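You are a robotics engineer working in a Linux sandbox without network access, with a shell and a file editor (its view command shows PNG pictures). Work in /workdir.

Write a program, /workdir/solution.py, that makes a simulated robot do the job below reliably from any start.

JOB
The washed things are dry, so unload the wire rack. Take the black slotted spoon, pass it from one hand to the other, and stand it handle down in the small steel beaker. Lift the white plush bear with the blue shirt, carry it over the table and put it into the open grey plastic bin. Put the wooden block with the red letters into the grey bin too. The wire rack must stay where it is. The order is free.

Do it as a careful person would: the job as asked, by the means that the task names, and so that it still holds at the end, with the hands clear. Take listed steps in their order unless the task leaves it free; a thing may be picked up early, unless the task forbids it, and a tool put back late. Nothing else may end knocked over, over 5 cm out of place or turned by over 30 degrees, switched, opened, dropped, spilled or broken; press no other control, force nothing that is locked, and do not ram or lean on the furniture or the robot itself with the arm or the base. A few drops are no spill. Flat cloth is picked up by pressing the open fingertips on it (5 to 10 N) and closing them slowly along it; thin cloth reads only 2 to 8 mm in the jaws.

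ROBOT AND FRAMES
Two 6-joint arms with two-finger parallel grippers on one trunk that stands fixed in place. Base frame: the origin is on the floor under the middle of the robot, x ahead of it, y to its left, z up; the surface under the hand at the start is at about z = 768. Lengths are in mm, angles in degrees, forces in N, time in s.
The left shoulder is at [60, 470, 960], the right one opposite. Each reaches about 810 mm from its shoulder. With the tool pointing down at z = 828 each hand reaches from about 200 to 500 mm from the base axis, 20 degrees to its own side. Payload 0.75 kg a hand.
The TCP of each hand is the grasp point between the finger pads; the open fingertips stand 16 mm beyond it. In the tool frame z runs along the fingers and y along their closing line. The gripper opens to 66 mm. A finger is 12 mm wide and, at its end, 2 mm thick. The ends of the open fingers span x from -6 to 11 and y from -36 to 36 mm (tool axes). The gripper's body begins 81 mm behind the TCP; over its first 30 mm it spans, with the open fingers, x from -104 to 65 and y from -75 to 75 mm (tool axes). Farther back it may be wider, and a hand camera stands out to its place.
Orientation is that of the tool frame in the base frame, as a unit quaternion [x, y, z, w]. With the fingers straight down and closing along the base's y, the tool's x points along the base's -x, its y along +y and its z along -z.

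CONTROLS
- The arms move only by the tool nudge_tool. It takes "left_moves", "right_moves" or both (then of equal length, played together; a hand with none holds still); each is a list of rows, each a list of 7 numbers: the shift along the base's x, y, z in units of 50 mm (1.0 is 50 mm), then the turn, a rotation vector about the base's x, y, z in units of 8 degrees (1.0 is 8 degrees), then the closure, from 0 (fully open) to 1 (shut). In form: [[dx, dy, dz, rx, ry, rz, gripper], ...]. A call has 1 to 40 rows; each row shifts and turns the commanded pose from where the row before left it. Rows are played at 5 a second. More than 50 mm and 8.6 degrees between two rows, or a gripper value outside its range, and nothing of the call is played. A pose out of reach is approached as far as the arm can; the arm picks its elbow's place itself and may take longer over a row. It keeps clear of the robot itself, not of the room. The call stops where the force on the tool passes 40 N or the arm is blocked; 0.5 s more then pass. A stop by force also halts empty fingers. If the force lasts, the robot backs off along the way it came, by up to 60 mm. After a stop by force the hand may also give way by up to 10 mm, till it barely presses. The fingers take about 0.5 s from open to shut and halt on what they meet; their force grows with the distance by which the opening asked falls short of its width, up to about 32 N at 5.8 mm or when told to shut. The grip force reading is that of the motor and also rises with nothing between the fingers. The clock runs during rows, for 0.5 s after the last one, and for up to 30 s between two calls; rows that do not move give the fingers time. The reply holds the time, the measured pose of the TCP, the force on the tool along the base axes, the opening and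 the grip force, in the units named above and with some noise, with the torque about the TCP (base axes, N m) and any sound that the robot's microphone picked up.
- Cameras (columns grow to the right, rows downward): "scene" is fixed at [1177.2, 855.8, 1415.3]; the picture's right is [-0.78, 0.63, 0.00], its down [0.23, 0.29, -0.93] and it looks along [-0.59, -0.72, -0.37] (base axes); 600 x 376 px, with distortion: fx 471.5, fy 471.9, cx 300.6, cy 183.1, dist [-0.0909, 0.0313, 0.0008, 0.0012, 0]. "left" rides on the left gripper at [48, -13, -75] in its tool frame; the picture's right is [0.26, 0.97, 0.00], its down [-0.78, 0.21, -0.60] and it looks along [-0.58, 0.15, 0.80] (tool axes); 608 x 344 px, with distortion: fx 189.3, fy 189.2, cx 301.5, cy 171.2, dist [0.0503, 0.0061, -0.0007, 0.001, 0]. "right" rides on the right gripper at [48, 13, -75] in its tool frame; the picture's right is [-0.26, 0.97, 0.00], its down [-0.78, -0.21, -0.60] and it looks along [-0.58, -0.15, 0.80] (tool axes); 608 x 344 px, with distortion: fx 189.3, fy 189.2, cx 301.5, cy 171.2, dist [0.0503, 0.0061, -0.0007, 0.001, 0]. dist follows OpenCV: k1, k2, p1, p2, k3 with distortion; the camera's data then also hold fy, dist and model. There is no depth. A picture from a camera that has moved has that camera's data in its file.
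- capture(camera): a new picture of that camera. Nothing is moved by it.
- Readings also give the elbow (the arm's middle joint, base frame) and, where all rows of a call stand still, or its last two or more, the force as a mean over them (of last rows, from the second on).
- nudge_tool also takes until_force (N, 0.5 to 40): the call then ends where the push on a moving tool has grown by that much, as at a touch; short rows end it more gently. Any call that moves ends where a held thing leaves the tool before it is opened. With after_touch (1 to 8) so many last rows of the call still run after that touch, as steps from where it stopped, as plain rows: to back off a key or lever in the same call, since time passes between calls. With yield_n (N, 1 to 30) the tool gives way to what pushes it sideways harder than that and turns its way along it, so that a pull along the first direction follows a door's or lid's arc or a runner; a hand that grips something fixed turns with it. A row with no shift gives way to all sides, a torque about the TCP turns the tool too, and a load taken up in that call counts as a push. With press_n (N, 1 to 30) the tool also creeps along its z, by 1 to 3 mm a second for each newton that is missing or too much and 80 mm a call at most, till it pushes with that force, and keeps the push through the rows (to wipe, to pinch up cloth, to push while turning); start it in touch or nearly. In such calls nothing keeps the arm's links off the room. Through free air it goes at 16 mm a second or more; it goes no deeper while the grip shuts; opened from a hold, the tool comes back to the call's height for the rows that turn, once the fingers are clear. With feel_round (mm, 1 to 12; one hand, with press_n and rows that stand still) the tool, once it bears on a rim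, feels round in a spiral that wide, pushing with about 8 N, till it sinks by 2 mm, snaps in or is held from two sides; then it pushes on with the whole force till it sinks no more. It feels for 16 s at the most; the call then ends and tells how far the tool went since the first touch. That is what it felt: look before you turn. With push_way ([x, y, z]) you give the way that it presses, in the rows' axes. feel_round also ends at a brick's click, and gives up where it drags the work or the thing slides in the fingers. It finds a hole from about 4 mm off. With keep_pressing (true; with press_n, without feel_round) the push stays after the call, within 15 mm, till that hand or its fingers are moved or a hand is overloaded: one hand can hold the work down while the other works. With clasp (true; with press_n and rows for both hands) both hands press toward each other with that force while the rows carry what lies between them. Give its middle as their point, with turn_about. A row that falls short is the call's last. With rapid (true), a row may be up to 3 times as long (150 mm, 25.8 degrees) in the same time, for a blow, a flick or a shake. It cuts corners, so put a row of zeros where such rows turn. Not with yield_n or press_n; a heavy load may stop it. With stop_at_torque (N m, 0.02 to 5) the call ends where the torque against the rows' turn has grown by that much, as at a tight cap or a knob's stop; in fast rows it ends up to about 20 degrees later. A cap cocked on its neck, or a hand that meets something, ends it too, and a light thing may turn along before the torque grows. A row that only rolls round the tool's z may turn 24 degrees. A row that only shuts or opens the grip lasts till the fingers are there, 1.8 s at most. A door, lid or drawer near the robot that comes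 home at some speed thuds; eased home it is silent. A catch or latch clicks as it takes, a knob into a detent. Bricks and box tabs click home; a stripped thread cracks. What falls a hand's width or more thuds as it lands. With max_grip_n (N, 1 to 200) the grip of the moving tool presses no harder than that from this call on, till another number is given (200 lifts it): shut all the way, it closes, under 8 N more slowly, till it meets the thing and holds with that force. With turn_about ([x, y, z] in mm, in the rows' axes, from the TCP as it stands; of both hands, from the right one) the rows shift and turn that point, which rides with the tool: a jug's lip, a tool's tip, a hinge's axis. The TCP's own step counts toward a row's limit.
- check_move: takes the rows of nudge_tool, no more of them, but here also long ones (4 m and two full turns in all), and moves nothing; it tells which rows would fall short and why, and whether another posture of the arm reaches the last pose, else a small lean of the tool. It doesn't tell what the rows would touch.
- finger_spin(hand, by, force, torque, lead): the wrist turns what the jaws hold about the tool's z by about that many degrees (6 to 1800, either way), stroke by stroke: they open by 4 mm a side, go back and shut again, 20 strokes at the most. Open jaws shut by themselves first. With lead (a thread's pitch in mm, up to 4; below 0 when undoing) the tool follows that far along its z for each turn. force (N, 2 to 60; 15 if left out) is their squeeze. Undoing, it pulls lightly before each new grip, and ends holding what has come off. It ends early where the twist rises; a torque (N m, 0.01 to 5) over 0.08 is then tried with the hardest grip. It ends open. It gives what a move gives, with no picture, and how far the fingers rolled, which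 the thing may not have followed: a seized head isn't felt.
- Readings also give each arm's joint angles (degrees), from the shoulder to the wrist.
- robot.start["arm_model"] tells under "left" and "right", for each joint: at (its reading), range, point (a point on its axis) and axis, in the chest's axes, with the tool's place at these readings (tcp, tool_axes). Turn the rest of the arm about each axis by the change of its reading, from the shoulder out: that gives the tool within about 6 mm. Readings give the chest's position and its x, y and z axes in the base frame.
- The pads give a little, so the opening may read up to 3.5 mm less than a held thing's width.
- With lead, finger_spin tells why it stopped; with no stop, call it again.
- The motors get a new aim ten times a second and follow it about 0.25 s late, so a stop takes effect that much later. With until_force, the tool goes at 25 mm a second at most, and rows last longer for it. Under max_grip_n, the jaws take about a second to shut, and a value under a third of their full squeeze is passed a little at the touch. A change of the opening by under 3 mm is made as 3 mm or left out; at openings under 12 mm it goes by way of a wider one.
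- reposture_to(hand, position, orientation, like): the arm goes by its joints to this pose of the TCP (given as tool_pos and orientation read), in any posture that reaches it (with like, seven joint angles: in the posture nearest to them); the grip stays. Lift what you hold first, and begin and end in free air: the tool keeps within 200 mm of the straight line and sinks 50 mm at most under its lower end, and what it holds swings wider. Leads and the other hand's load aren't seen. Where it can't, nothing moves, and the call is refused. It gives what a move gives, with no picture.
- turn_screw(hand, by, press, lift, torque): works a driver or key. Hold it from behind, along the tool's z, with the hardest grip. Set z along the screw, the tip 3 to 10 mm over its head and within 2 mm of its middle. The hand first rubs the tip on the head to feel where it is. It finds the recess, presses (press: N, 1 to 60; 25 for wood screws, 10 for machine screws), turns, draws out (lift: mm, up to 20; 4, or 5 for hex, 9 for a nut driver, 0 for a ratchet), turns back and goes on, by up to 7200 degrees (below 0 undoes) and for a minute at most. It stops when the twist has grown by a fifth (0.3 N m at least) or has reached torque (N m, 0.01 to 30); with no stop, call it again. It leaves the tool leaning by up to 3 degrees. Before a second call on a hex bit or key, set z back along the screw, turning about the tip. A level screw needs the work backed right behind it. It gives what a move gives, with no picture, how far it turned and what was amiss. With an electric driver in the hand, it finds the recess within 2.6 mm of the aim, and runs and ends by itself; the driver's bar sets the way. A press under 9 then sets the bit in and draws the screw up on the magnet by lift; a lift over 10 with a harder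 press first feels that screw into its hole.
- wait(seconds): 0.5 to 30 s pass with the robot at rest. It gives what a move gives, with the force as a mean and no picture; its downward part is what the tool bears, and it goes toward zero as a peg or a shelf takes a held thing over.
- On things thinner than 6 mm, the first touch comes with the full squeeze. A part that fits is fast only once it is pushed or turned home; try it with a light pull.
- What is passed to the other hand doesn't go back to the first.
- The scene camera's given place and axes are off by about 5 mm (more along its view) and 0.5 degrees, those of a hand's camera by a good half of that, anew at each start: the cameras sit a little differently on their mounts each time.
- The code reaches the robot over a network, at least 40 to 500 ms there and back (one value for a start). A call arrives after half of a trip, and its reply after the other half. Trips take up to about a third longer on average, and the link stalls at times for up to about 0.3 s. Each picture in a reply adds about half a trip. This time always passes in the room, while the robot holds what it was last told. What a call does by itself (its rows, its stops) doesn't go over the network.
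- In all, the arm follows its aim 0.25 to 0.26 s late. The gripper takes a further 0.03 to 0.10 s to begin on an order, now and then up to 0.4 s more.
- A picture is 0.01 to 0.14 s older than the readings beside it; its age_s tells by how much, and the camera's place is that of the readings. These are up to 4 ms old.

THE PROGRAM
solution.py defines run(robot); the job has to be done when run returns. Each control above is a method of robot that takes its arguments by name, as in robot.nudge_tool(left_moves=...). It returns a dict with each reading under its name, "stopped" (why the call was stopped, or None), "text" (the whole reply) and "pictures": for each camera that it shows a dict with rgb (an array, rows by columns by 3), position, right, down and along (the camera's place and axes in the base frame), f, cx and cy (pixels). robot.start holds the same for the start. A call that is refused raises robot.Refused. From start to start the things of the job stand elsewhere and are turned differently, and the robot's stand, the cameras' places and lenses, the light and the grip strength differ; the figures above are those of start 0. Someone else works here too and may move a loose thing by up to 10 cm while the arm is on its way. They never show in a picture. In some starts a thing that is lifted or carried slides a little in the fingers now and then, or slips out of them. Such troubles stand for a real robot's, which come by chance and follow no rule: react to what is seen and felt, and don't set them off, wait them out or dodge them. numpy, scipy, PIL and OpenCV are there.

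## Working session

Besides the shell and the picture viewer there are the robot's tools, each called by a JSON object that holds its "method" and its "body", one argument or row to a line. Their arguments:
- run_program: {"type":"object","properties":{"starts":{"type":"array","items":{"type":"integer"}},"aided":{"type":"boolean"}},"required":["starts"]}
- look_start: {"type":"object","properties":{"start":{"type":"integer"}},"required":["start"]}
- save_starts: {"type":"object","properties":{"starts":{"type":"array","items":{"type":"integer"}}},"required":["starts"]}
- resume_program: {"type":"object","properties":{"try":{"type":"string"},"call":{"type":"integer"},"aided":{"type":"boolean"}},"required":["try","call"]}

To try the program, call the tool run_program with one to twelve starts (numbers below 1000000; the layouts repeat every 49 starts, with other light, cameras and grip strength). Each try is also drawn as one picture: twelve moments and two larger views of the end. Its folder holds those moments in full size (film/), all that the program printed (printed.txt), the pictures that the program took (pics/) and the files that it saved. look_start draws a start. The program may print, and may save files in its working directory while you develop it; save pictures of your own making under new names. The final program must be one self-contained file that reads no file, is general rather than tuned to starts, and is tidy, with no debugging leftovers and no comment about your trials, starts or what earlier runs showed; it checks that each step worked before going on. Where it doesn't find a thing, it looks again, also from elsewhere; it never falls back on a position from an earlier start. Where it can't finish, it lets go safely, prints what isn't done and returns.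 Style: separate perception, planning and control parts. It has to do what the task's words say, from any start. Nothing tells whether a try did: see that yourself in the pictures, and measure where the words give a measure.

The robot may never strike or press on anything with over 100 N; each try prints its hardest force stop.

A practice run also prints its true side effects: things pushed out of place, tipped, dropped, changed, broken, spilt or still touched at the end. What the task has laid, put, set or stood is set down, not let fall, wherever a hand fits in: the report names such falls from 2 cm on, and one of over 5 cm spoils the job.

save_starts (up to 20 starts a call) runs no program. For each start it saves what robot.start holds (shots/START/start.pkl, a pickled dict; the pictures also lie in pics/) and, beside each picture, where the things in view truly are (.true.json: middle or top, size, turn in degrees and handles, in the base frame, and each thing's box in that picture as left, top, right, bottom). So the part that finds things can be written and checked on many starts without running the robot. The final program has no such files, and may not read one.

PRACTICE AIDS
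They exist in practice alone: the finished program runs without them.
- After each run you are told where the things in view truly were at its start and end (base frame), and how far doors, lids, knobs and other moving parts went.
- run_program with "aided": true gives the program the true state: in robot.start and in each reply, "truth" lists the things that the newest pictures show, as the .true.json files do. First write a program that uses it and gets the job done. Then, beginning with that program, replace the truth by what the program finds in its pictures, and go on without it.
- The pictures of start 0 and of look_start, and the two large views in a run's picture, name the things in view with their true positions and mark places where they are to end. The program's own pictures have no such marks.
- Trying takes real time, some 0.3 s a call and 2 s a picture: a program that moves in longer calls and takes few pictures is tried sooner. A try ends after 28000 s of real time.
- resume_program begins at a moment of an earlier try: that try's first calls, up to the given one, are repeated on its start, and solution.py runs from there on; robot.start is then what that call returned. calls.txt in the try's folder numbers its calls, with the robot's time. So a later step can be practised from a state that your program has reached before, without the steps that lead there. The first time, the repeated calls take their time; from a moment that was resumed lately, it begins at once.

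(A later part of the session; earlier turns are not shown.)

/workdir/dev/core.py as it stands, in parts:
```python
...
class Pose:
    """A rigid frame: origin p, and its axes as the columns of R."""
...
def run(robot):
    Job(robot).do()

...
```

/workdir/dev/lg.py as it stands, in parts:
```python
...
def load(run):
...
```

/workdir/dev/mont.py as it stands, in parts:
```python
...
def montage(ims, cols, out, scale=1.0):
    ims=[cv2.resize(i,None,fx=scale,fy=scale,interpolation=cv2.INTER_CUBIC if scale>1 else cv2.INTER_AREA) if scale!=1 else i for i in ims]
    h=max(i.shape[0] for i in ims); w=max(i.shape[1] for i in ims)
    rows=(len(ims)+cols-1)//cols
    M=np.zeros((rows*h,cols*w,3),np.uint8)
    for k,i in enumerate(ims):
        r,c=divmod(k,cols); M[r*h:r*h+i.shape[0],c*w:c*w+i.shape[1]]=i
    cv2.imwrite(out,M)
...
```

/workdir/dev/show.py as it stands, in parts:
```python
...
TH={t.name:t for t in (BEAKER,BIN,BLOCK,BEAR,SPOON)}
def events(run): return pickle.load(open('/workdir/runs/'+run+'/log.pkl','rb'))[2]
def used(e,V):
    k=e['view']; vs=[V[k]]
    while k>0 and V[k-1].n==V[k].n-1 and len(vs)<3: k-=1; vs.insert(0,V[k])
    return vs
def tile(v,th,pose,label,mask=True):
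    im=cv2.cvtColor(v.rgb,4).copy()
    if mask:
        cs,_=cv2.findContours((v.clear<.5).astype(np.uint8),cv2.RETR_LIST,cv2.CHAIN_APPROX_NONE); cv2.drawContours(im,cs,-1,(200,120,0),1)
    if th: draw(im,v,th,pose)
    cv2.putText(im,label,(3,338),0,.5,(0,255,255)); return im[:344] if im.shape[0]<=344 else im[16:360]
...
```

{"method": "run_program", "body": {
  "starts": [6,8,10,11,12,13],
  "aided": true
}}

```text
start 6: the program ran to its end; ended at 218 s after 114 calls; force stops 0; side effects: none; picture: runs/015_start6/film.png
truly, at the start (base frame, mm): slotted spoon middle [291.0, -96.0, 779.0], turned -84.0 degrees; steel beaker top [474.0, 196.0, 771.0], turned 96.0 degrees; plush toy middle [476.0, -174.0, 802.0]; grey toy bin top [495.0, -443.0, 772.0], turned -152.0 degrees; letter block middle [482.0, -35.0, 785.0], turned -90.0 degrees; wire rack middle [422.0, -115.0, 823.0], turned -91.0 degrees; steel beaker middle [474.0, 196.0, 818.0], turned 96.0 degrees; grey toy bin middle [495.0, -443.0, 805.0], turned -152.0 degrees
truly, at the end (base frame, mm): slotted spoon middle [461.0, 211.0, 870.0], turned 103.0 degrees; steel beaker top [474.0, 196.0, 771.0], turned 96.0 degrees; plush toy middle [497.0, -421.0, 801.0]; steel beaker middle [474.0, 196.0, 818.0], turned 96.0 degrees; wire rack middle [421.0, -122.0, 823.0], turned -89.0 degrees; network plug A middle [761.0, 293.0, 774.0], turned 110.0 degrees
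truly, parts that move: latch of network plug A turns from 0 (shut) to 4 (open) degrees: -0 at the start, -0 to -0 on the way, -0 at the end
.1 -0.1  2.6  0.1]
  [70 144s] spot beaker c 0.99 s 1.00 v 1.00 sure [460.6 197.5 868. ] err [-1.1  1.4  0.   0. ]
  [70 144s] take the spoon right cost 0.0 gap 18 [  49   38   69    8   66 -141] z [-14  -2 -99]
  [72 150s] confirm spoon c 0.58 s 1.07 v 1.00 fits [288.  -96.2 784.6] err [ 5.1 -0.3  2.9 -0. ]
  [74 152s] confirm spoon c 0.56 s 1.00 v 1.00 fits [287.2 -96.2 783.9] err [ 4.2 -0.4  2.2 -0. ]
  [75 156s] eased right [ 0.2 -0.1  0.4 -0.9 -1.1 -1.3] F [2.4 2.6 5.5]
    [76] TRUTH wire rack [422.0, -115.0, 823.0] -> [422.0, -120.0, 823.0] -90.0 0
  [76 158s] took right width 8.3 [-51.5   0.   14.3]
  [78 163s] take the spoon over left cost 0.1 gap 40 [-31  65  97 -96  46  30] z [ 17 -92 -35]
  [82 173s] held spoon c 0.49 s 0.59 v 0.56 fits [406.   14.4 942. ] err [ 6.2  0.8 -6.  -7.7] change [2.3 2.2 5.1] tip [ 41.1   2.5 -14.7] tilt 64/60
  [82 173s] held spoon c 0.74 s 0.66 v 0.62 fits [405.8  21.7 942.3] err [ 5.7  8.1 -5.2 -5.1] change [-1.9 -4.3  3.5] tip [39.6 -2.2  1.1] tilt 57/60
  [86 182s] eased left [ 0.4 -0.1 -0.1 -1.2  0.8 -1.7] F [-10.9   8.5   2. ]
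  [88 184s] took left width 2.5 [16.5 16.  79.4]
  [93 188s] held spoon c 0.90 s 0.73 v 0.70 fits [407.3  22.7 942.9] err [ 5.4  8.1 -3.6 -1.2] change [ 2.2 -0.7  7.4] tip [ 29.9  28.1 176.4] tilt 58/59
  [93 188s] reach the beaker left cost 0.3 gap 40 [-31  61  78 -11  60  -6] z [ 16 -24 -96]
  [95 193s] hint beaker c 0.61 s 1.00 v 1.00 sure [461.7 200.3 868. ] err [0.  4.2 0.  0. ]
  [99 198s] held spoon c 0.91 s 0.50 v 0.83 sure [ 469.2  260.7 1012.1] err [ 8.4 13.5 -2.9 78.9] change [1.4 0.7 3. ] tip [ 36.   27.7 179.2] tilt 6/7
  [102 204s] eased left [-0.1 -0.2  0.1  0.3  0.   0.6] F [-15.5   7.6  -9. ]
  [104 204s] hint beaker c 0.99 s 1.00 v 1.00 sure [462.8 200.1 868. ] err [1.1 4.  0.  0. ]
  [104 204s] held spoon c 0.91 s 0.72 v 0.84 sure [452.5 208.  990. ] err [ 8.4 13.9 -3.1 83. ] change [-0.2 -0.8 -0.8] tip [ 34.5  28.4 180. ] tilt 7/7
  [105 207s] eased left [-0.2 -0.1 -0.1  2.   0.9  4.4] F [ 0.8 -0.5  6.3]
  [106 209s] eased left [-0.3  0.   0.1  0.6  0.8  0.5] F [2.4 0.2 6.2]
  [107 212s] eased left [ 0.2  0.1  0.  -0.9 -1.1 -0.3] F [ 1.7 -0.1  6. ]
  [108 212s] hint beaker c 0.97 s 1.00 v 1.00 sure [465.6 199.4 868. ] err [3.9 3.3 0.  0. ]
    [109] TRUTH slotted spoon [463.0, 190.0, 879.0] -> [462.0, 211.0, 870.0] 111.0 21
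  [114 218s] stands spoon c 1.00 s 1.00 v 0.40 fits [463.  220.9 868. ] err [13.1 12.9  0.9 98.3]
  [114 218s] second 0.9972407
All done.
cpu 26 s

start 8: the program ran to its end; ended at 222 s after 120 calls; force stops 0; side effects: none; picture: runs/015_start8/film.png
truly, at the start (base frame, mm): slotted spoon middle [291.0, -96.0, 779.0], turned -84.0 degrees; steel beaker top [374.0, 136.0, 771.0], turned 87.0 degrees; plush toy middle [476.0, -174.0, 802.0]; grey toy bin top [403.0, -544.0, 772.0], turned 99.0 degrees; letter block middle [482.0, -35.0, 785.0], turned -90.0 degrees; steel beaker middle [374.0, 136.0, 818.0], turned 87.0 degrees; wire rack middle [422.0, -115.0, 823.0], turned -91.0 degrees
truly, at the end (base frame, mm): slotted spoon middle [360.0, 152.0, 869.0], turned 19.0 degrees; steel beaker top [374.0, 136.0, 771.0], turned 87.0 degrees; plush toy middle [399.0, -525.0, 802.0]; steel beaker middle [374.0, 136.0, 818.0], turned 87.0 degrees; wire rack middle [422.0, -115.0, 823.0], turned -91.0 degrees
0.91 v 1.00 sure [293.7 -80.  780.2] err [ 4.2  0.1 -1.7 -0. ]
  [74 150s] spot beaker c 0.98 s 1.00 v 1.00 sure [372.1 151.7 868. ] err [-0.8  1.7  0.   0. ]
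  [74 150s] take the spoon right cost 0.0 gap 17 [  49   37   68    8   66 -140] z [-14  -1 -99]
  [77 156s] confirm spoon c 0.55 s 1.07 v 1.00 fits [294.3 -80.5 780.7] err [ 4.8 -0.4 -1.1  0.1]
  [79 158s] confirm spoon c 0.54 s 0.97 v 1.00 fits [294.  -78.9 780.4] err [ 4.5  1.3 -1.3 -0.7]
  [80 162s] eased right [ 0.1  0.  -0.1 -0.7 -1.6  0.1] F [3.7 3.5 5. ]
  [81 163s] took right width 7.9 [-51.3   0.   16.9]
  [82 168s] take the spoon over left cost 0.1 gap 40 [-24  44  74 -95  69  29] z [ -8 -98 -19]
  [86 177s] held spoon c 0.57 s 0.61 v 0.57 fits [454.4  18.1 945.1] err [ 1.8 -0.3 -2.4 -1.6] change [ 0.2 -3.1  1.8] tip [ 39.9   0.1 -10.7] tilt 70/71
  [86 177s] held spoon c 0.78 s 0.62 v 0.62 fits [454.1  22.2 944.9] err [ 1.4  3.8 -2.3 -0.6] change [-2.3 -7.   1.5] tip [38.7 -0.2 -1.7] tilt 67/71
  [90 186s] eased left [ 0.5 -0.4 -0.2 -2.4  1.3 -0.8] F [-14.8   8.    1.6]
  [92 188s] took left width 2.2 [15.7 16.  79.3]
  [97 192s] held spoon c 0.90 s 0.77 v 0.72 fits [452.8  17.8 946.3] err [-0.8  0.5 -3.1 -1.5] change [2.2 0.2 2.2] tip [ 34.5  25.6 180. ] tilt 68/69
  [97 192s] reach the beaker left cost 0.3 gap 40 [-40  67  85 -17  64  34] z [  0 -27 -96]
  [99 196s] hint beaker c 0.99 s 1.00 v 1.00 sure [370.2 150.7 868. ] err [-2.8  0.6  0.   0. ]
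  [103 202s] held spoon c 0.85 s 0.88 v 0.81 sure [ 413.8  180.7 1011.5] err [  3.    4.2  -0.4 114.9] change [-0.1 -0.5 -0.2] tip [ 34.8  25.3 181.5] tilt 6/6
  [105 206s] eased left [-0.  -0.3 -0.2 -1.7 -0.2  0.9] F [ 13.4 -11.    6.1]
  [107 206s] hint beaker c 0.93 s 1.00 v 1.00 sure [372.2 149.6 868. ] err [-0.8 -0.4  0.   0. ]
  [107 206s] held spoon c 0.76 s 0.73 v 0.77 fits [360.6 162.9 989. ] err [  3.1   7.4  -1.9 137.5] change [-1.4  1.6 -1.5] tip [ 40.7  28.9 181.4] tilt 5/5
  [110 211s] eased left [-0.  -0.  -0.1 -0.3  0.4 -0.5] F [-13.    8.6  -8.3]
  [112 214s] eased left [-0.2 -0.2 -0.1  0.7  0.2 -0.6] F [ 1.7 -1.   5.8]
  [113 217s] eased left [ 0.2  0.4  0.3 -1.8 -0.1 -0.5] F [-3.9  3.7  2.1]
  [114 217s] hint beaker c 0.91 s 1.00 v 1.00 sure [369.6 150.9 868. ] err [-3.3  0.9  0.   0. ]
    [115] TRUTH slotted spoon [366.0, 133.0, 878.0] -> [360.0, 152.0, 869.0] 19.0 22
  [120 222s] stands spoon c 1.00 s 1.00 v 0.36 fits [355.2 161.6 863.7] err [  -6.1   -1.8   -2.6 -162. ]
  [120 222s] second 0.98053455
All done.
cpu 26 s

start 10: the program ran to its end; ended at 279 s after 157 calls; force stops 0; side effects: none; picture: runs/015_start10/film.png
truly, at the start (base frame, mm): slotted spoon middle [291.0, -96.0, 779.0], turned -84.0 degrees; steel beaker top [438.0, 229.0, 771.0], turned 77.0 degrees; plush toy middle [476.0, -174.0, 802.0]; letter block middle [482.0, -35.0, 785.0], turned -90.0 degrees; steel beaker middle [438.0, 229.0, 818.0], turned 77.0 degrees; wire rack middle [422.0, -115.0, 823.0], turned -91.0 degrees
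truly, at the end (base frame, mm): slotted spoon middle [419.0, 240.0, 869.0], turned 43.0 degrees; steel beaker top [438.0, 229.0, 771.0], turned 77.0 degrees; plush toy middle [450.0, -468.0, 801.0]; steel beaker middle [438.0, 229.0, 818.0], turned 77.0 degrees; wire rack middle [422.0, -115.0, 823.0], turned -91.0 degrees; latch of network plug A middle [760.0, 292.0, 782.0], turned to -0.0 degrees (shut 0.0, open 4.0); network plug A middle [761.0, 293.0, 774.0], turned 110.0 degrees
truly, parts that move: latch of network plug A turns from 0 (shut) to 4 (open) degrees: -0 at the start, -0 to -0 on the way, -0 at the end
-14.2 868. ] err [ -93.2 -230.6    0.     0. ]
  [117 225s] hint beaker c 0.90 s 0.70 v 0.95 sure [437.5 227.2 868. ] err [ 3.2 10.8  0.   0. ]
  [119 228s] spot beaker c 0.07 s 1.00 v 1.00 NO [296.6 -92.3 868. ] err [-137.7 -308.7    0.     0. ]
  [120 228s] hint beaker c 0.90 s 0.70 v 0.95 sure [437.5 227.5 868. ] err [ 3.2 11.1  0.   0. ]
  [122 231s] spot beaker c 0.15 s 0.98 v 1.00 NO [337.6 187.3 868. ] err [-96.7 -29.2   0.    0. ]
  [123 231s] hint beaker c 0.93 s 0.63 v 0.95 sure [436.3 227.3 868. ] err [ 2.  10.8  0.   0. ]
  [125 236s] spot beaker c 0.51 s 0.71 v 0.97 fits [474.9 166.3 868. ] err [ 40.6 -50.1   0.    0. ]
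  [126 236s] hint beaker c 0.91 s 0.67 v 0.95 sure [437.1 227.4 868. ] err [ 2.8 10.9  0.   0. ]
  [128 240s] spot beaker c 0.24 s 1.00 v 1.00 NO [412.1  93.2 868. ] err [ -22.2 -123.3    0.     0. ]
  [129 240s] hint beaker c 0.90 s 0.66 v 0.95 sure [437.5 227.6 868. ] err [ 3.2 11.1  0.   0. ]
Trouble: the beaker is not to be seen
  [131 243s] reach the beaker left cost 0.4 gap 40 [-27  67  87 -16  62  37] z [  2 -30 -95]
  [133 247s] hint beaker c 0.46 s 1.00 v 1.00 fits [489.8 162.3 868. ] err [ 55.5 -54.2   0.    0. ]
  [135 250s] spot beaker c 0.88 s 0.99 v 1.00 sure [430.2 217.9 868. ] err [-4.1  1.5  0.   0. ]
  [135 250s] reach the beaker left cost 0.4 gap 40 [-27  67  87 -16  62  37] z [  2 -30 -95]
  [137 253s] hint beaker c 0.97 s 0.57 v 0.91 sure [431.7 217.1 868. ] err [-2.7  0.6  0.   0. ]
  [141 258s] held spoon c 0.85 s 0.64 v 0.67 fits [ 465.3  253.  1013.3] err [  2.5   4.9   0.3 114.4] change [ 1.  -2.2 -1.9] tip [ 32.6  34.5 176.7] tilt 8/9
  [143 262s] eased left [ 0.2 -0.3  0.3 -0.1 -0.9  0.2] F [17.6 -7.2  6.8]
  [145 262s] hint beaker c 0.97 s 1.00 v 1.00 sure [431.4 217.4 868. ] err [-2.9  1.   0.   0. ]
  [145 262s] held spoon c 0.85 s 0.67 v 0.80 fits [420.  223.8 990.9] err [  2.    3.7   2.  134.1] change [0.  0.1 0. ] tip [ 33.1  33.8 175.6] tilt 6/6
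  [148 267s] eased left [-0.1 -0.3 -0.2 -0.5  0.3  1.4] F [-13.2   6.8  -4.1]
  [149 270s] eased left [-0.3 -0.6  0.1  2.1 -0.4  3.2] F [ 0.2 -0.3  6.5]
  [150 272s] eased left [0.1 0.2 0.2 0.5 0.6 1.2] F [ 2.1 -0.7  8. ]
  [151 272s] hint beaker c 0.94 s 1.00 v 1.00 sure [433. 218. 868.] err [-1.3  1.5  0.   0. ]
    [152] TRUTH slotted spoon [431.0, 228.0, 875.0] -> [419.0, 240.0, 869.0] 43.0 21
  [157 278s] stands spoon c 1.00 s 1.00 v 0.30 fits [410.8 220.3 865.6] err [  -7.1   -4.9   -0.4 -172.6]
  [157 278s] second 0.98200184
All done.
cpu 34 s

start 11: the program ran to its end; ended at 220 s after 115 calls; force stops 0; side effects: none; picture: runs/015_start11/film.png
truly, at the start (base frame, mm): slotted spoon middle [341.0, -146.0, 779.0], turned -84.0 degrees; steel beaker top [538.0, 122.0, 771.0], turned -138.0 degrees; plush toy middle [526.0, -224.0, 802.0]; grey toy bin top [531.0, -581.0, 772.0], turned -103.0 degrees; letter block middle [532.0, -85.0, 785.0], turned -90.0 degrees; steel beaker middle [538.0, 122.0, 818.0], turned -138.0 degrees; wire rack middle [472.0, -165.0, 823.0], turned -91.0 degrees; grey toy bin middle [531.0, -581.0, 805.0], turned -103.0 degrees
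truly, at the end (base frame, mm): slotted spoon middle [522.0, 129.0, 870.0], turned -167.0 degrees; steel beaker top [538.0, 122.0, 771.0], turned -138.0 degrees; plush toy middle [533.0, -567.0, 802.0]; steel beaker middle [538.0, 122.0, 818.0], turned -138.0 degrees; wire rack middle [472.0, -165.0, 823.0], turned -91.0 degrees; network plug A middle [811.0, 243.0, 774.0], turned 110.0 degrees
truly, parts that move: latch of network plug A turns from 0 (shut) to 4 (open) degrees: -0 at the start, -0 to -0 on the way, -0 at the end
 s 0.89 v 1.00 sure [ 364.7 -122.5  783.6] err [ 3.  -0.   1.9  0.1]
  [72 149s] take the spoon right cost 0.0 gap 18 [  42   38   70    6   64 -143] z [-14  -1 -99]
  [74 153s] confirm spoon c 0.56 s 1.05 v 1.00 fits [ 366.  -122.6  784. ] err [ 4.4 -0.1  2.3 -0.1]
  [76 155s] confirm spoon c 0.60 s 0.72 v 1.00 sure [ 366.8 -122.5  783.8] err [ 5.2 -0.   2.1  0.2]
  [77 159s] eased right [-0.1 -0.1 -0.1  0.7 -0.9 -0. ] F [3.6 3.3 4.7]
    [78] TRUTH slotted spoon [341.0, -146.0, 779.0] -> [340.0, -147.0, 784.0] -87.0 97
  [78 160s] took right width 7.3 [-54.2   0.   16.2]
  [80 166s] take the spoon over left cost 0.1 gap 40 [-39  67 100 -97  39  31] z [ 17 -92 -35]
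  [84 176s] held spoon c 0.54 s 0.66 v 0.62 fits [401.1  15.2 950.2] err [  1.4   2.1  -6.5 -13.6] change [ 0.2 -1.1  2. ] tip [ 38.2   0.5 -12.1] tilt 60/57
  [84 176s] held spoon c 0.54 s 0.66 v 0.62 fits [401.5  15.2 949.8] err [  1.9   2.1  -6.9 -14. ] change [ 1.  -0.5  2.2] tip [ 38.1   0.8 -12.8] tilt 60/57
  [88 185s] eased left [-0.   0.3 -0.1 -1.8  1.6  0.5] F [-10.    9.3   1.9]
  [90 187s] took left width 2.3 [14.3 16.  80.1]
  [95 191s] held spoon c 0.93 s 0.64 v 0.61 fits [399.4  14.3 952.5] err [-1.4  1.2 -3.3  1.5] change [ 1.7 -1.7 -0.7] tip [ 31.   27.2 176.9] tilt 62/62
  [95 191s] reach the beaker left cost 0.9 gap 40 [-37  47  57   5  61 -54] z [ 32 -18 -93]
  [97 195s] hint beaker c 0.99 s 1.00 v 1.00 sure [557.5 141.2 868. ] err [-2.6 -0.4  0.   0. ]
  [100 200s] held spoon c 0.94 s 0.57 v 0.55 fits [ 522.4  213.3 1014. ] err [-1.   4.4 -3.4 41.8] change [0.7 0.7 2.8] tip [ 31.5  26.  179.7] tilt 12/13
  [102 204s] eased left [ 0.1  0.2  0.1  0.6 -0.1  0.2] F [-19.   15.3 -12.1]
  [104 204s] hint beaker c 0.99 s 1.00 v 0.99 sure [558.3 140.8 868. ] err [-1.8 -0.8  0.   0. ]
  [104 204s] held spoon c 0.92 s 0.75 v 0.83 sure [540.1 157.2 987.5] err [ 0.4  5.5 -3.9 54.4] change [-0.4 -3.   0.6] tip [ 22.4  27.8 181.6] tilt 14/14
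  [106 208s] eased left [-0.1  0.1  0.2 -0.1 -0.5  0.3] F [ 2.3 -3.5  7.4]
  [107 210s] eased left [ 0.1  0.2 -0.3 -0.3 -0.5 -0.5] F [ 3.5 -3.8  5.8]
  [108 213s] eased left [-0.2 -0.2 -0.2 -0.7  0.2  0.2] F [ 2.8 -2.1  6.5]
  [109 213s] hint beaker c 0.98 s 1.00 v 0.99 sure [557.4 141.4 868. ] err [-2.7 -0.2  0.   0. ]
    [110] TRUTH slotted spoon [527.0, 123.0, 879.0] -> [522.0, 129.0, 870.0] -167.0 21
  [115 219s] stands spoon c 1.00 s 1.00 v 0.40 fits [545.2 164.3 864.8] err [-1.7 16.9 -2.  49.2]
  [115 219s] second 0.9474467
All done.
cpu 26 s

start 12: the program ran to its end; ended at 248 s after 123 calls; force stops 0; side effects: none; picture: runs/015_start12/film.png
truly, at the start (base frame, mm): slotted spoon middle [291.0, -96.0, 779.0], turned -84.0 degrees; steel beaker top [451.0, 217.0, 771.0], turned 116.0 degrees; plush toy middle [476.0, -174.0, 802.0]; grey toy bin top [354.0, -395.0, 772.0], turned -179.0 degrees; letter block middle [482.0, -35.0, 785.0], turned -90.0 degrees; steel beaker middle [451.0, 217.0, 818.0], turned 116.0 degrees; wire rack middle [422.0, -115.0, 823.0], turned -91.0 degrees; grey toy bin middle [354.0, -395.0, 805.0], turned -179.0 degrees
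truly, at the end (base frame, mm): slotted spoon middle [432.0, 226.0, 869.0], turned 58.0 degrees; steel beaker top [451.0, 217.0, 771.0], turned 116.0 degrees; plush toy middle [362.0, -379.0, 801.0]; letter block middle [269.0, -407.0, 789.0], turned 91.0 degrees; steel beaker middle [451.0, 217.0, 818.0], turned 116.0 degrees; wire rack middle [422.0, -115.0, 823.0], turned -91.0 degrees; network plug A middle [761.0, 293.0, 774.0], turned 110.0 degrees
truly, parts that move: latch of network plug A turns from 0 (shut) to 4 (open) degrees: -0 at the start, -0 to -0 on the way, -0 at the end
.88 v 1.00 sure [ 264.5 -404.5  784.5] err [ 1.3 -1.4 -4.5  0.7]
  [75 168s] spot spoon c 0.73 s 0.89 v 1.00 sure [290.8 -91.6 783.1] err [3.4 0.3 1.2 0.1]
  [75 168s] take the spoon right cost 0.0 gap 20 [  50   38   70    7   63 -139] z [-14  -2 -99]
  [78 175s] confirm spoon c 0.62 s 0.89 v 1.00 sure [292.8 -91.4 784. ] err [ 5.4  0.5  2.2 -0.3]
  [80 177s] confirm spoon c 0.54 s 0.97 v 1.00 fits [293.8 -91.2 784.2] err [ 6.3  0.7  2.4 -0. ]
  [83 183s] eased right [-0.2  0.2 -0.  -0.9  0.4 -1.3] F [-12.6 -14.3   1.8]
  [84 184s] took right width 9.9 [-52.3   0.   18. ]
  [85 189s] take the spoon over left cost 0.1 gap 40 [-26  43  74 -86  68  31] z [ -8 -98 -19]
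  [89 199s] held spoon c 0.48 s 0.61 v 0.57 fits [454.4  13.2 937.5] err [ 1.4 -3.4 -6.6 -2.8] change [7.3 3.5 0.2] tip [ 39.1   2.6 -17.1] tilt 77/70
  [89 199s] held spoon c 0.52 s 0.66 v 0.62 fits [459.6  16.  933.4] err [  7.1  -0.8 -10.5  -4.6] change [16.6  3.1 -1.7] tip [38.8  1.3 -9.8] tilt 76/70
  [95 211s] eased left [-0.5 -0.5  0.2  1.  -0.5  1.7] F [-6.5  4.9  3.7]
  [97 213s] took left width 2.6 [18.2 16.  78.8]
  [102 217s] held spoon c 0.92 s 0.64 v 0.61 fits [456.2  17.8 939.4] err [ 1.   1.2 -4.9  1.9] change [ 1.7 -1.7 -5.5] tip [ 33.4  25.4 171.7] tilt 80/80
  [102 217s] reach the beaker left cost 0.3 gap 40 [-31  65  84  -7  59  26] z [ 10 -25 -96]
  [104 221s] hint beaker c 0.97 s 0.92 v 0.96 sure [440.8 222.8 868. ] err [-2.   1.2  0.   0. ]
  [108 227s] held spoon c 0.95 s 0.60 v 0.79 fits [ 471.8  269.6 1013.8] err [  3.3   5.6  -1.2 108.1] change [ 0.7 -0.3  2.1] tip [ 32.9  22.8 172.9] tilt 7/6
  [110 231s] eased left [ 0.2 -0.4 -0.1 -1.1 -0.8  1.3] F [15.3 -9.5  7. ]
  [112 231s] hint beaker c 0.96 s 1.00 v 0.96 sure [441.2 222.9 868. ] err [-1.6  1.3  0.   0. ]
  [112 231s] held spoon c 0.91 s 0.68 v 0.77 fits [428.9 229.5 991.1] err [  3.2   5.6   0.2 111.8] change [0.2 0.1 0.4] tip [ 33.1  22.3 172.4] tilt 6/6
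  [114 236s] eased left [-0.3 -0.4 -0.1 -2.1  1.4  3.8] F [-11.4   5.6  -5.4]
  [115 238s] eased left [-0.  -0.3  0.1  1.8  0.6  3.2] F [ 2.6 -0.9  5.9]
  [116 241s] eased left [-0.4 -0.1  0.2 -0.2 -0.3  1. ] F [ 3.5 -1.4  5.9]
  [117 241s] hint beaker c 0.93 s 1.00 v 0.96 sure [441.  222.6 868. ] err [-1.8  1.   0.   0. ]
    [118] TRUTH slotted spoon [445.0, 214.0, 878.0] -> [432.0, 226.0, 869.0] 58.0 21
  [123 247s] stands spoon c 1.00 s 1.00 v 0.33 fits [422.  226.3 864.1] err [  -4.7   -2.9   -1.9 -172.6]
  [123 247s] second 0.9809481
All done.
cpu 28 s

start 13: the program ran to its end; ended at 300 s after 156 calls; force stops 0; side effects: none; picture: runs/015_start13/film.png
truly, at the start (base frame, mm): slotted spoon middle [291.0, -96.0, 779.0], turned -84.0 degrees; steel beaker top [471.0, 103.0, 771.0], turned -152.0 degrees; plush toy middle [476.0, -174.0, 802.0]; grey toy bin top [406.0, -511.0, 772.0], turned -73.0 degrees; letter block middle [482.0, -35.0, 785.0], turned -90.0 degrees; wire rack middle [422.0, -115.0, 823.0], turned -91.0 degrees; steel beaker middle [471.0, 103.0, 818.0], turned -152.0 degrees; grey toy bin middle [406.0, -511.0, 805.0], turned -73.0 degrees
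truly, at the end (base frame, mm): slotted spoon middle [459.0, 117.0, 872.0], turned 175.0 degrees; steel beaker top [471.0, 103.0, 771.0], turned -151.0 degrees; plush toy middle [405.0, -525.0, 801.0]; letter block middle [366.0, -444.0, 789.0], turned -70.0 degrees; steel beaker middle [471.0, 103.0, 818.0], turned -151.0 degrees; wire rack middle [422.0, -115.0, 823.0], turned -91.0 degrees; network plug A middle [761.0, 293.0, 774.0], turned 110.0 degrees
rr [ 7.5 -0.2  2.9  0.1]
  [110 226s] eased right [-0.2 -0.  -0.   0.   0.1 -0.2] F [-10.5 -13.7   0.8]
  [111 228s] took right width 10.0 [-52.7   0.   18.8]
  [113 233s] take the spoon over left cost 0.1 gap 40 [-26  43  73 -89  69  29] z [ -8 -98 -19]
  [117 243s] held spoon c 0.59 s 0.64 v 0.63 fits [454.5  18.4 931.5] err [ 3.  -3.5 -7.3 -4.7] change [8.2 1.3 2. ] tip [ 38.1   4.2 -10.4] tilt 75/69
  [117 243s] held spoon c 0.68 s 0.66 v 0.64 fits [452.5  21.7 936.2] err [ 0.5  0.1 -2.2 -1.8] change [-2.  -5.3  2.8] tip [37.1  2.  -2.2] tilt 68/69
  [121 253s] eased left [ 0.3 -0.3 -0.3 -0.   0.5 -1.6] F [-15.4   9.2   1.8]
  [123 255s] took left width 3.0 [17.6 16.  77.4]
  [128 260s] held spoon c 0.87 s 0.73 v 0.70 fits [451.8  21.3 936.1] err [-1.4  1.7 -2.4  2.6] change [ 1.2 -1.4 -0. ] tip [ 32.6  29.3 175.4] tilt 69/69
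  [128 260s] reach the beaker left cost 0.6 gap 40 [-42  51  61   1  63 -43] z [ 23 -20 -95]
  [130 263s] hint beaker c 0.71 s 1.00 v 1.00 sure [465.8 113.1 868. ] err [-2.4 -0.8  0.   0. ]
  [134 269s] held spoon c 0.92 s 0.77 v 0.81 sure [ 461.7  176.7 1009.5] err [-0.1  3.1 -2.7 75.1] change [-0.  -4.7  1.8] tip [ 20.7  28.9 180.6] tilt 10/10
  [136 274s] eased left [ 0.2 -0.2  0.4 -1.6  0.4  0.8] F [-13.7  10.7  -6.6]
  [138 274s] hint beaker c 0.92 s 1.00 v 1.00 sure [467.3 112.  868. ] err [-0.9 -1.9  0.   0. ]
  [138 274s] held spoon c 0.90 s 0.75 v 0.77 fits [456.4 124.1 991.4] err [ 0.9  5.4 -1.7 62.7] change [-0.8  0.5  1.5] tip [ 19.5  31.4 179.2] tilt 5/6
    [141] stopped: stopped in row 2 (left hand): the force on the tool changed by as much as was asked; the commanded pose now lies on the row's line, as far along as th
  [144 284s] eased left [ 0.2  0.1 -0.1  0.1 -0.8 -1.8] F [ 2.  -3.  -7.7]
    [145] stopped: stopped in row 1 (left hand): the force on the tool changed by as much as was asked; the commanded pose now lies on the row's line, as far along as th
  [147 289s] eased left [-0.4 -0.5 -0.2 -0.6  1.2  3.5] F [-6.4  5.5 -8.3]
  [149 293s] eased left [-0.1 -0.1  0.1  0.8 -0.1  0.2] F [ 2.1 -1.6  5.9]
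  [150 293s] hint beaker c 0.89 s 1.00 v 1.00 sure [467.5 111.5 868. ] err [-0.7 -2.4  0.   0. ]
    [151] TRUTH slotted spoon [466.0, 101.0, 879.0] -> [464.0, 117.0, 873.0] -179.0 16
    [152] TRUTH slotted spoon [464.0, 117.0, 873.0] -> [459.0, 117.0, 872.0] 175.0 17
  [156 299s] stands spoon c 1.00 s 1.00 v 0.39 fits [460.  135.3 864.4] err [ 1.9 10.1 -4.6 39.8]
  [156 299s] second 0.9967398
All done.
cpu 31 s
```

```bash
cd /workdir; cut -c1-190 runs/015_start10/printed.txt | head -75
```

```text
  [8 9s] hint bear c 0.80 s 1.00 v 1.00 sure [ 471.6 -185.3  806.5] err [-2.6  1.1  4.5  3.6]
  [8 9s] hint block c 0.45 s 1.02 v 1.00 sure [481.  -45.5 784.3] err [ 1.5  1.8 -0.7  1.2]
  [8 9s] hint spoon c 0.83 s 0.84 v 0.77 fits [ 296.4 -108.   777.9] err [ 3.9  0.6 -3.7  0. ]
  [8 9s] hint bin c 0.76 s 0.65 v 0.63 fits [ 444.2 -471.4  843. ] 
  [10 25s] spot bin c 0.87 s 0.64 v 0.78 fits [ 445.1 -468.   843. ] err [-1.4  2.5  0.   0.1]
  [11 25s] hint bin c 0.84 s 0.64 v 0.78 fits [ 445.2 -468.2  843. ] err [-1.2  2.3  0.   0.5]
  [13 31s] spot bin c 0.70 s 0.81 v 0.86 sure [ 442.  -467.9  843. ] err [-4.4  2.6  0.   0.2]
  [13 31s] hint beaker c 0.93 s 1.00 v 1.00 sure [433.9 220.8 868. ] err [-0.5  4.3  0.   0. ]
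  [15 34s] spot beaker c 0.98 s 1.00 v 1.00 sure [431.2 220.8 868. ] err [-3.2  4.4  0.   0. ]
  [18 39s] spot bear c 0.78 s 0.98 v 0.91 sure [ 476.1 -187.3  804.8] err [ 2.  -0.9  2.8 -2.8]
  [18 39s] take the bear right cost 0.7 gap 12 [ 34  45  82   4  37 -22] z [ 22  18 -96]
  [21 44s] confirm bear c 0.62 s 0.93 v 0.95 sure [ 478.2 -186.4  805.6] err [ 4.  -0.1  3.6 -4.2]
  [24 47s] confirm bear c 0.70 s 0.76 v 0.79 fits [ 476.8 -187.1  805.8] err [ 2.6 -0.8  3.8 -4.9]
    [25] TRUTH plush toy [476.0, -174.0, 802.0] -> [478.0, -169.0, 800.0] None None
  [26 51s] eased right [-0.  -0.  -0.  -0.7  0.2 -1.4] F [-13.4  -9.5   3.1]
    [27] TRUTH plush toy [478.0, -168.0, 800.0] -> [481.0, -169.0, 801.0] None None
  [27 54s] took right width 10.4 [ 4.7 -1.2 -0.7]
  [29 59s] set the bear down right cost 0.2 gap 20 [  1  59 105  -2  35  16] z [ 14  -3 -99]
  [36 68s] hint bin c 0.36 s 1.00 v 1.00 fits [ 444.1 -476.2  843. ] err [-2.4 -5.8  0.   3.5]
  [38 75s] eased right [-0.2 -0.8 -0.2  0.1 -1.7 -1.9] F [ 1.4 -1.1  8.8]
    [40] TRUTH plush toy [454.0, -466.0, 801.0] -> [450.0, -468.0, 801.0] None None
  [43 84s] spot bear c 0.66 s 0.98 v 0.98 sure [ 447.2 -485.2  805.1] err [ -2.3  -4.7   4.1 -84.8]
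  [46 92s] spot block c 0.58 s 0.88 v 1.00 sure [480.5 -46.7 785.1] err [1.  0.6 0.1 1.3]
  [46 92s] take the block right cost 0.8 gap 13 [  45   27   48    6   54 -140] z [ 13  21 -97]
  [50 104s] confirm block c 0.66 s 0.83 v 1.00 sure [480.4 -46.3 784.7] err [ 0.9  1.  -0.3  0.2]
  [54 109s] confirm block c 0.80 s 0.79 v 1.00 sure [480.8 -46.2 783.9] err [ 1.3  1.1 -1.1  0.7]
  [56 114s] eased right [-0.  -0.1 -0.1 -0.8  0.9 -0.6] F [-16.7 -15.4   3.2]
  [57 115s] took right width 33.3 [2.9 0.  8.3]
  [59 120s] set the block down right cost 2.1 gap 11 [  5  66 120  22  34   1] z [  5  20 -98]
  [66 137s] hint bin c 0.82 s 0.51 v 0.49 fits [ 447.8 -472.   843. ] err [ 1.3 -1.5  0.   0.6]
  [68 143s] eased right [-0.3 -0.2 -0.   0.3  1.  -0.3] F [-2.9 -1.1 14.9]
    [69] TRUTH letter block [368.0, -398.0, 793.0] -> [370.0, -395.0, 789.0] 78.0 0
  [73 151s] spot block c 0.65 s 0.88 v 1.00 sure [ 371.7 -409.5  785.4] err [ 2.5 -1.7 -3.6  0.2]
  [76 158s] spot spoon c 0.73 s 0.89 v 1.00 sure [ 293.9 -109.   785.4] err [ 1.8  0.   3.4 -0.1]
  [76 158s] spot beaker c 0.98 s 1.00 v 1.00 sure [432.  218.5 868. ] err [-2.3  2.1  0.   0. ]
  [76 158s] take the spoon right cost 0.0 gap 20 [  50   39   70    8   65 -139] z [-14  -1 -99]
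  [78 164s] confirm spoon c 0.56 s 1.07 v 1.00 fits [ 298.8 -108.4  786.5] err [ 6.6  0.6  4.6 -0.4]
  [80 166s] confirm spoon c 0.61 s 0.86 v 1.00 sure [ 299.8 -108.5  786.7] err [ 7.6  0.6  4.8 -0.2]
  [84 172s] eased right [-0.2  0.3 -0.  -1.  -0.9 -1.5] F [ -8.6 -11.8   1.8]
  [85 174s] took right width 9.9 [-52.5   0.   18.7]
  [87 180s] take the spoon over left cost 0.1 gap 40 [-32  67 100 -93  44  30] z [ 17 -92 -35]
  [91 190s] held spoon c 0.48 s 0.66 v 0.63 fits [390.6  19.3 950.7] err [ -4.5 -10.6   5.8   1. ] change [ 3.8 14.8 -2.2] tip [ 35.9   3.2 -23.1] tilt 75/77
  [91 190s] held spoon c 0.82 s 0.75 v 0.72 fits [398.8  33.  938.1] err [ 3.8  3.1 -7.1 -2.6] change [ 4.7 19.2  1.3] tip [ 32.6   0.9 -10.4] tilt 79/77
  [96 200s] eased left [ 0.2 -0.3 -0.1  0.6  0.3 -1. ] F [-9.5  6.1  3.8]
  [98 202s] took left width 2.9 [18.2 16.  77.8]
  [103 206s] held spoon c 0.86 s 0.45 v 0.38 fits [399.2  35.  932.1] err [ 2.4  5.1 -5.9  2.4] change [-1.2  0.4  3.2] tip [ 34.9  39.2 171.9] tilt 77/79
  [103 206s] reach the beaker left cost 0.4 gap 40 [-27  67  87 -16  62  37] z [  2 -30 -95]
  [105 209s] hint beaker c 0.51 s 0.82 v 0.40 fits [402.3 152.7 868. ] err [-32.  -63.8   0.    0. ]
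  [107 214s] spot beaker c 0.01 s 0.51 v 0.93 NO [531.8 189.  868. ] err [ 97.5 -27.5   0.    0. ]
  [108 214s] hint beaker c 0.93 s 0.64 v 0.95 sure [436.1 227.2 868. ] err [ 1.8 10.7  0.   0. ]
  [110 218s] spot beaker c 0.33 s 1.00 v 0.88 NO [413.1 102.2 868. ] err [ -21.2 -114.3    0.     0. ]
  [111 218s] hint beaker c 0.91 s 0.70 v 0.95 sure [437.5 226.6 868. ] err [ 3.2 10.1  0.   0. ]
  [113 222s] spot beaker c 0.41 s 1.00 v 1.00 NO [480.7 166.9 868. ] err [ 46.4 -49.6   0.    0. ]
  [114 222s] hint beaker c 0.90 s 0.70 v 0.95 sure [437.4 227.3 868. ] err [ 3.1 10.8  0.   0. ]
  [116 225s] spot beaker c 0.06 s 1.00 v 1.00 NO [341.1 -14.2 868. ] err [ -93.2 -230.6    0.     0. ]
  [117 225s] hint beaker c 0.90 s 0.70 v 0.95 sure [437.5 227.2 868. ] err [ 3.2 10.8  0.   0. ]
  [119 228s] spot beaker c 0.07 s 1.00 v 1.00 NO [296.6 -92.3 868. ] err [-137.7 -308.7    0.     0. ]
  [120 228s] hint beaker c 0.90 s 0.70 v 0.95 sure [437.5 227.5 868. ] err [ 3.2 11.1  0.   0. ]
  [122 231s] spot beaker c 0.15 s 0.98 v 1.00 NO [337.6 187.3 868. ] err [-96.7 -29.2   0.    0. ]
  [123 231s] hint beaker c 0.93 s 0.63 v 0.95 sure [436.3 227.3 868. ] err [ 2.  10.8  0.   0. ]
  [125 236s] spot beaker c 0.51 s 0.71 v 0.97 fits [474.9 166.3 868. ] err [ 40.6 -50.1   0.    0. ]
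  [126 236s] hint beaker c 0.91 s 0.67 v 0.95 sure [437.1 227.4 868. ] err [ 2.8 10.9  0.   0. ]
  [128 240s] spot beaker c 0.24 s 1.00 v 1.00 NO [412.1  93.2 868. ] err [ -22.2 -123.3    0.     0. ]
  [129 240s] hint beaker c 0.90 s 0.66 v 0.95 sure [437.5 227.6 868. ] err [ 3.2 11.1  0.   0. ]
Trouble: the beaker is not to be seen
  [131 243s] reach the beaker left cost 0.4 gap 40 [-27  67  87 -16  62  37] z [  2 -30 -95]
  [133 247s] hint beaker c 0.46 s 1.00 v 1.00 fits [489.8 162.3 868. ] err [ 55.5 -54.2   0.    0. ]
  [135 250s] spot beaker c 0.88 s 0.99 v 1.00 sure [430.2 217.9 868. ] err [-4.1  1.5  0.   0. ]
  [135 250s] reach the beaker left cost 0.4 gap 40 [-27  67  87 -16  62  37] z [  2 -30 -95]
  [137 253s] hint beaker c 0.97 s 0.57 v 0.91 sure [431.7 217.1 868. ] err [-2.7  0.6  0.   0. ]
  [141 258s] held spoon c 0.85 s 0.64 v 0.67 fits [ 465.3  253.  1013.3] err [  2.5   4.9   0.3 114.4] change [ 1.  -2.2 -1.9] tip [ 32.6  34.5 176.7] tilt 8/9
  [143 262s] eased left [ 0.2 -0.3  0.3 -0.1 -0.9  0.2] F [17.6 -7.2  6.8]
  [145 262s] hint beaker c 0.97 s 1.00 v 1.00 sure [431.4 217.4 868. ] err [-2.9  1.   0.   0. ]
  [145 262s] held spoon c 0.85 s 0.67 v 0.80 fits [420.  223.8 990.9] err [  2.    3.7   2.  134.1] change [0.  0.1 0. ] tip [ 33.1  33.8 175.6] tilt 6/6
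  [148 267s] eased left [-0.1 -0.3 -0.2 -0.5  0.3  1.4] F [-13.2   6.8  -4.1]
```

```bash
cd /workdir && cut -c1-190 runs/015_start13/printed.txt | head -64; for s in 6 8 11 12; do echo == $s; grep -n "TRUTH\|Trouble\|text\|NO \|rack moved" runs/015_start$s/printed.txt | cut -c1-160; done
```

```text
  [8 13s] hint bear c 0.71 s 1.00 v 1.00 sure [ 472.2 -158.2  806.4] err [-1.2  4.9  4.4  8.4]
  [8 13s] hint block c 0.71 s 0.83 v 0.69 fits [481.2 -22.4 782.9] err [ 1.9  1.7 -2.1 -0.1]
  [8 13s] hint spoon c 0.66 s 0.86 v 1.00 sure [291.2 -84.9 777.5] err [-0.8 -0.1 -4.   0.2]
  [8 13s] hint bin c 0.31 s 1.00 v 1.00 fits [ 400.8 -501.   843. ] err [-2.6 -0.9  0.   0.3]
  [10 25s] spot bin c 0.84 s 0.92 v 0.97 sure [ 406.1 -503.2  843. ] err [ 2.6 -3.1  0.  -0.1]
  [10 25s] hint beaker c 0.95 s 1.00 v 1.00 sure [467.7 115.2 868. ] err [-0.6  1.3  0.   0. ]
  [12 28s] spot beaker c 0.79 s 1.00 v 1.00 sure [467.7 117.  868. ] err [-0.5  3.   0.   0. ]
  [15 38s] spot bear c 0.80 s 1.00 v 1.00 sure [ 472.2 -162.9  805.8] err [-1.1  0.1  3.8  2.8]
  [15 38s] spot block c 0.58 s 0.95 v 0.94 sure [479.9 -23.6 784.8] err [ 0.7  0.5 -0.2  0.9]
  [15 38s] spot spoon c 0.60 s 0.89 v 1.00 sure [292.7 -83.9 775.3] err [ 0.6  0.9 -6.   0.7]
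  [15 38s] take the bear right cost 0.6 gap 13 [ 35  46  82   3  37 -32] z [ 20  20 -96]
  [18 44s] confirm bear c 0.64 s 1.00 v 0.97 sure [ 475.9 -163.2  806.6] err [ 2.5 -0.1  4.6 -3.3]
  [22 49s] confirm bear c 0.72 s 0.78 v 0.79 fits [ 474.8 -164.9  807.6] err [ 1.4 -1.9  5.6 -3.7]
  [29 59s] eased right [-0.1  0.2  0.  -0.4 -0.3 -2.5] F [-3.4 -2.2 -7.1]
  [30 62s] took right width 10.7 [ 3.8  0.3 -1.4]
  [32 67s] set the bear down right cost 0.5 gap 20 [ -5  63 113 -14  37  68] z [  5 -13 -99]
  [38 78s] hint bin c 0.41 s 0.78 v 0.91 fits [ 408.2 -510.7  843. ] err [  4.7 -10.7   0.   -1.8]
  [40 85s] eased right [ 0.3 -0.4  0.2 -1.2  0.4 -3.2] F [-0.9  0.8  9.1]
    [41] TRUTH plush toy [399.0, -525.0, 800.0] -> [402.0, -525.0, 802.0] None None
  [45 93s] spot bear c 0.69 s 1.00 v 0.98 sure [ 402.4 -514.9  806.2] err [  0.9  -0.8   4.2 -88.7]
  [48 102s] spot block c 0.75 s 0.86 v 1.00 sure [479.3 -23.1 784. ] err [ 0.   0.9 -1.  -0. ]
  [48 102s] take the block right cost 0.9 gap 13 [  46   25   46    2   55 -141] z [ 14  21 -97]
  [50 108s] confirm block c 0.76 s 0.84 v 1.00 sure [479.4 -23.3 783.7] err [ 0.1  0.7 -1.3  0.4]
  [53 112s] confirm block c 0.97 s 0.79 v 1.00 sure [479.9 -22.8 782.5] err [ 0.6  1.3 -2.5  0.8]
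  [55 117s] eased right [ 0.1 -0.3 -0.2  0.4  0.7  0. ] F [-11.9 -12.5   5.2]
    [56] TRUTH letter block [482.0, -35.0, 785.0] -> [482.0, -31.0, 787.0] -89.0 6
  [56 118s] took right width 33.7 [ 0.9  0.  10.7]
    [57] stopped: stopped in row 12 (right hand): the held thing left the tool; the commanded pose is now the measured one
Trouble: the block has slipped out of the right hand
  [62 130s] spot block c 0.37 s 0.82 v 1.00 fits [393.  -31.3 784.7] err [-8.3  1.8 -9.3 16.1]
  [63 130s] hint block c 0.36 s 0.81 v 1.00 fits [391.9 -32.1 783.9] err [ -9.4   1.  -10.1   2.3]
  [65 136s] spot block c 0.54 s 0.80 v 1.00 sure [404.2 -44.4 785.9] err [  2.9 -11.3  -8.1  12. ]
  [65 136s] spot beaker c 0.90 s 1.00 v 1.00 sure [467. 114. 868.] err [-1.2  0.1  0.   0. ]
  [65 136s] take the block right cost 1.5 gap 10 [ 56  37  69 -23  48  26] z [ 34   2 -94]
  [68 142s] confirm block c 0.51 s 0.93 v 1.00 sure [396.1 -31.4 786.6] err [-5.2  1.7 -7.4  6.4]
  [70 148s] spot block c 0.60 s 0.88 v 1.00 sure [392.9 -32.2 784.1] err [-8.4  0.9 -9.9  4. ]
  [70 148s] spot spoon c 0.73 s 0.98 v 1.00 sure [294.2 -84.  782.2] err [2.4 0.7 0.4 0.4]
  [70 148s] take the block right cost 2.8 gap 7 [ 54  33  59  -4  59 -65] z [  9   5 -99]
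  [72 156s] confirm block c 0.59 s 0.83 v 1.00 sure [393.9 -30.6 784.4] err [-7.3  2.5 -9.6  3.4]
  [76 161s] confirm block c 0.57 s 0.79 v 1.00 sure [394.1 -29.1 784.7] err [-7.1  3.9 -9.3  3.8]
  [79 167s] eased right [-0.4  0.4  0.2 -0.5 -0.9 -1.2] F [-13.5 -18.    1.9]
    [80] TRUTH letter block [403.0, -44.0, 794.0] -> [398.0, -47.0, 793.0] -67.0 101
  [80 168s] took right width 33.7 [2.  0.  8.5]
  [82 174s] set the block down right cost 0.8 gap 12 [   7   65  119   -2   37 -104] z [   0    0 -100]
  [89 186s] hint bin c 0.57 s 0.80 v 0.97 sure [ 405.5 -502.9  843. ] err [ 2.1 -2.9  0.  -0.7]
  [91 193s] eased right [ 0.1 -0.2  0.  -0.5  0.3 -2.8] F [ 3.1 -0.4  6.5]
    [92] TRUTH letter block [366.0, -443.0, 796.0] -> [366.0, -444.0, 789.0] -70.0 90
  [96 200s] spot block c 0.88 s 0.88 v 1.00 sure [ 366.1 -435.1  784.7] err [ 2.7 -2.  -4.3  0.4]
  [99 208s] spot spoon c 0.74 s 0.89 v 1.00 sure [295.  -84.7 782.6] err [3.2 0.1 0.8 0.4]
  [99 208s] take the spoon right cost 0.0 gap 20 [  51   37   68    5   66 -143] z [-14  -2 -99]
  [102 214s] confirm spoon c 0.62 s 0.89 v 1.00 sure [297.6 -84.7 783.6] err [ 5.8  0.2  1.7 -0.2]
  [106 218s] confirm spoon c 0.63 s 0.85 v 1.00 sure [299.3 -85.1 784.8] err [ 7.5 -0.2  2.9  0.1]
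  [110 226s] eased right [-0.2 -0.  -0.   0.   0.1 -0.2] F [-10.5 -13.7   0.8]
  [111 228s] took right width 10.0 [-52.7   0.   18.8]
  [113 233s] take the spoon over left cost 0.1 gap 40 [-26  43  73 -89  69  29] z [ -8 -98 -19]
  [117 243s] held spoon c 0.59 s 0.64 v 0.63 fits [454.5  18.4 931.5] err [ 3.  -3.5 -7.3 -4.7] change [8.2 1.3 2. ] tip [ 38.1   4.2 -10.4] tilt 75/69
  [117 243s] held spoon c 0.68 s 0.66 v 0.64 fits [452.5  21.7 936.2] err [ 0.5  0.1 -2.2 -1.8] change [-2.  -5.3  2.8] tip [37.1  2.  -2.2] tilt 68/69
  [121 253s] eased left [ 0.3 -0.3 -0.3 -0.   0.5 -1.6] F [-15.4   9.2   1.8]
  [123 255s] took left width 3.0 [17.6 16.  77.4]
  [128 260s] held spoon c 0.87 s 0.73 v 0.70 fits [451.8  21.3 936.1] err [-1.4  1.7 -2.4  2.6] change [ 1.2 -1.4 -0. ] tip [ 32.6  29.3 175.4] tilt 69/69
  [128 260s] reach the beaker left cost 0.6 gap 40 [-42  51  61   1  63 -43] z [ 23 -20 -95]
  [130 263s] hint beaker c 0.71 s 1.00 v 1.00 sure [465.8 113.1 868. ] err [-2.4 -0.8  0.   0. ]
  [134 269s] held spoon c 0.92 s 0.77 v 0.81 sure [ 461.7  176.7 1009.5] err [-0.1  3.1 -2.7 75.1] change [-0.  -4.7  1.8] tip [ 20.7  28.9 180.6] tilt 10/10
  [136 274s] eased left [ 0.2 -0.2  0.4 -1.6  0.4  0.8] F [-13.7  10.7  -6.6]
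== 6
2:  [8 10s] hint block c 0.12 s 1.07 v 1.00 NO [438.7  29.8 786.1] err [-31.5  64.7   1.1   9.9]
13:    [24] TRUTH plush toy [476.0, -174.0, 802.0] -> [478.0, -169.0, 800.0] None None
29:    [63] TRUTH letter block [424.0, -498.0, 792.0] -> [426.0, -497.0, 789.0] 115.0 0
37:    [76] TRUTH wire rack [422.0, -115.0, 823.0] -> [422.0, -120.0, 823.0] -90.0 0
55:    [109] TRUTH slotted spoon [463.0, 190.0, 879.0] -> [462.0, 211.0, 870.0] 111.0 21
== 8
2:  [8 10s] hint block c 0.22 s 0.94 v 0.92 NO [468.1 -21.2 782.3] err [-10.    1.6  -2.7   1.4]
18:    [40] TRUTH plush toy [406.0, -525.0, 802.0] -> [399.0, -525.0, 802.0] None None
26:    [55] TRUTH letter block [482.0, -35.0, 785.0] -> [482.0, -31.0, 787.0] -90.0 6
31:    [67] TRUTH letter block [437.0, -632.0, 792.0] -> [434.0, -632.0, 789.0] -173.0 0
56:    [115] TRUTH slotted spoon [366.0, 133.0, 878.0] -> [360.0, 152.0, 869.0] 19.0 22
== 11
2:  [8 11s] hint block c 0.07 s 1.09 v 1.00 NO [515.   -3.2 783.1] err [-35.2  62.1  -1.9  -6. ]
20:    [37] TRUTH plush toy [542.0, -569.0, 800.0] -> [539.0, -568.0, 801.0] None None
21:    [38] TRUTH plush toy [539.0, -568.0, 801.0] -> [534.0, -567.0, 802.0] None None
29:    [53] TRUTH letter block [532.0, -85.0, 785.0] -> [533.0, -84.0, 788.0] -88.0 9
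40:    [78] TRUTH slotted spoon [341.0, -146.0, 779.0] -> [340.0, -147.0, 784.0] -87.0 97
58:    [110] TRUTH slotted spoon [527.0, 123.0, 879.0] -> [522.0, 129.0, 870.0] -167.0 21
== 12
2:  [8 11s] hint block c 0.24 s 1.14 v 1.00 NO [475.3 -28.6 782.6] err [ 0.5  1.7 -2.4 -0.8]
18:    [36] TRUTH plush toy [364.0, -384.0, 800.0] -> [364.0, -381.0, 801.0] None None
32:    [68] TRUTH letter block [269.0, -414.0, 795.0] -> [269.0, -407.0, 789.0] 91.0 0
56:    [118] TRUTH slotted spoon [445.0, 214.0, 878.0] -> [432.0, 226.0, 869.0] 58.0 21
```

```bash
cd /workdir && python dev/show.py 015_start10 105 107 110 113 116 122 133 135 137 && cp view/a.png view/b.png && cat > dev/show2.py <<'E'
import sys; sys.path.insert(0,'/workdir/dev')
from show import *
ims=[]
for a in sys.argv[1:]:
    if 'start' in a: run=a; log,V=load(run); E=events(run); continue
    e=[e for e in E if e['n']==int(a)][-1]
    for v in used(e,V)[-2:]: ims.append(tile(v,TH[e['thing']],Pose(*e['pose']),'%s %d %s'%(run[-7:],v.n,v.side)))
montage(ims,2 if len(ims)<=6 else 3,'/workdir/view/a.png')
E
python dev/show2.py 015_start11 84 015_start12 89 015_start10 91
```

```text
(no output)
```

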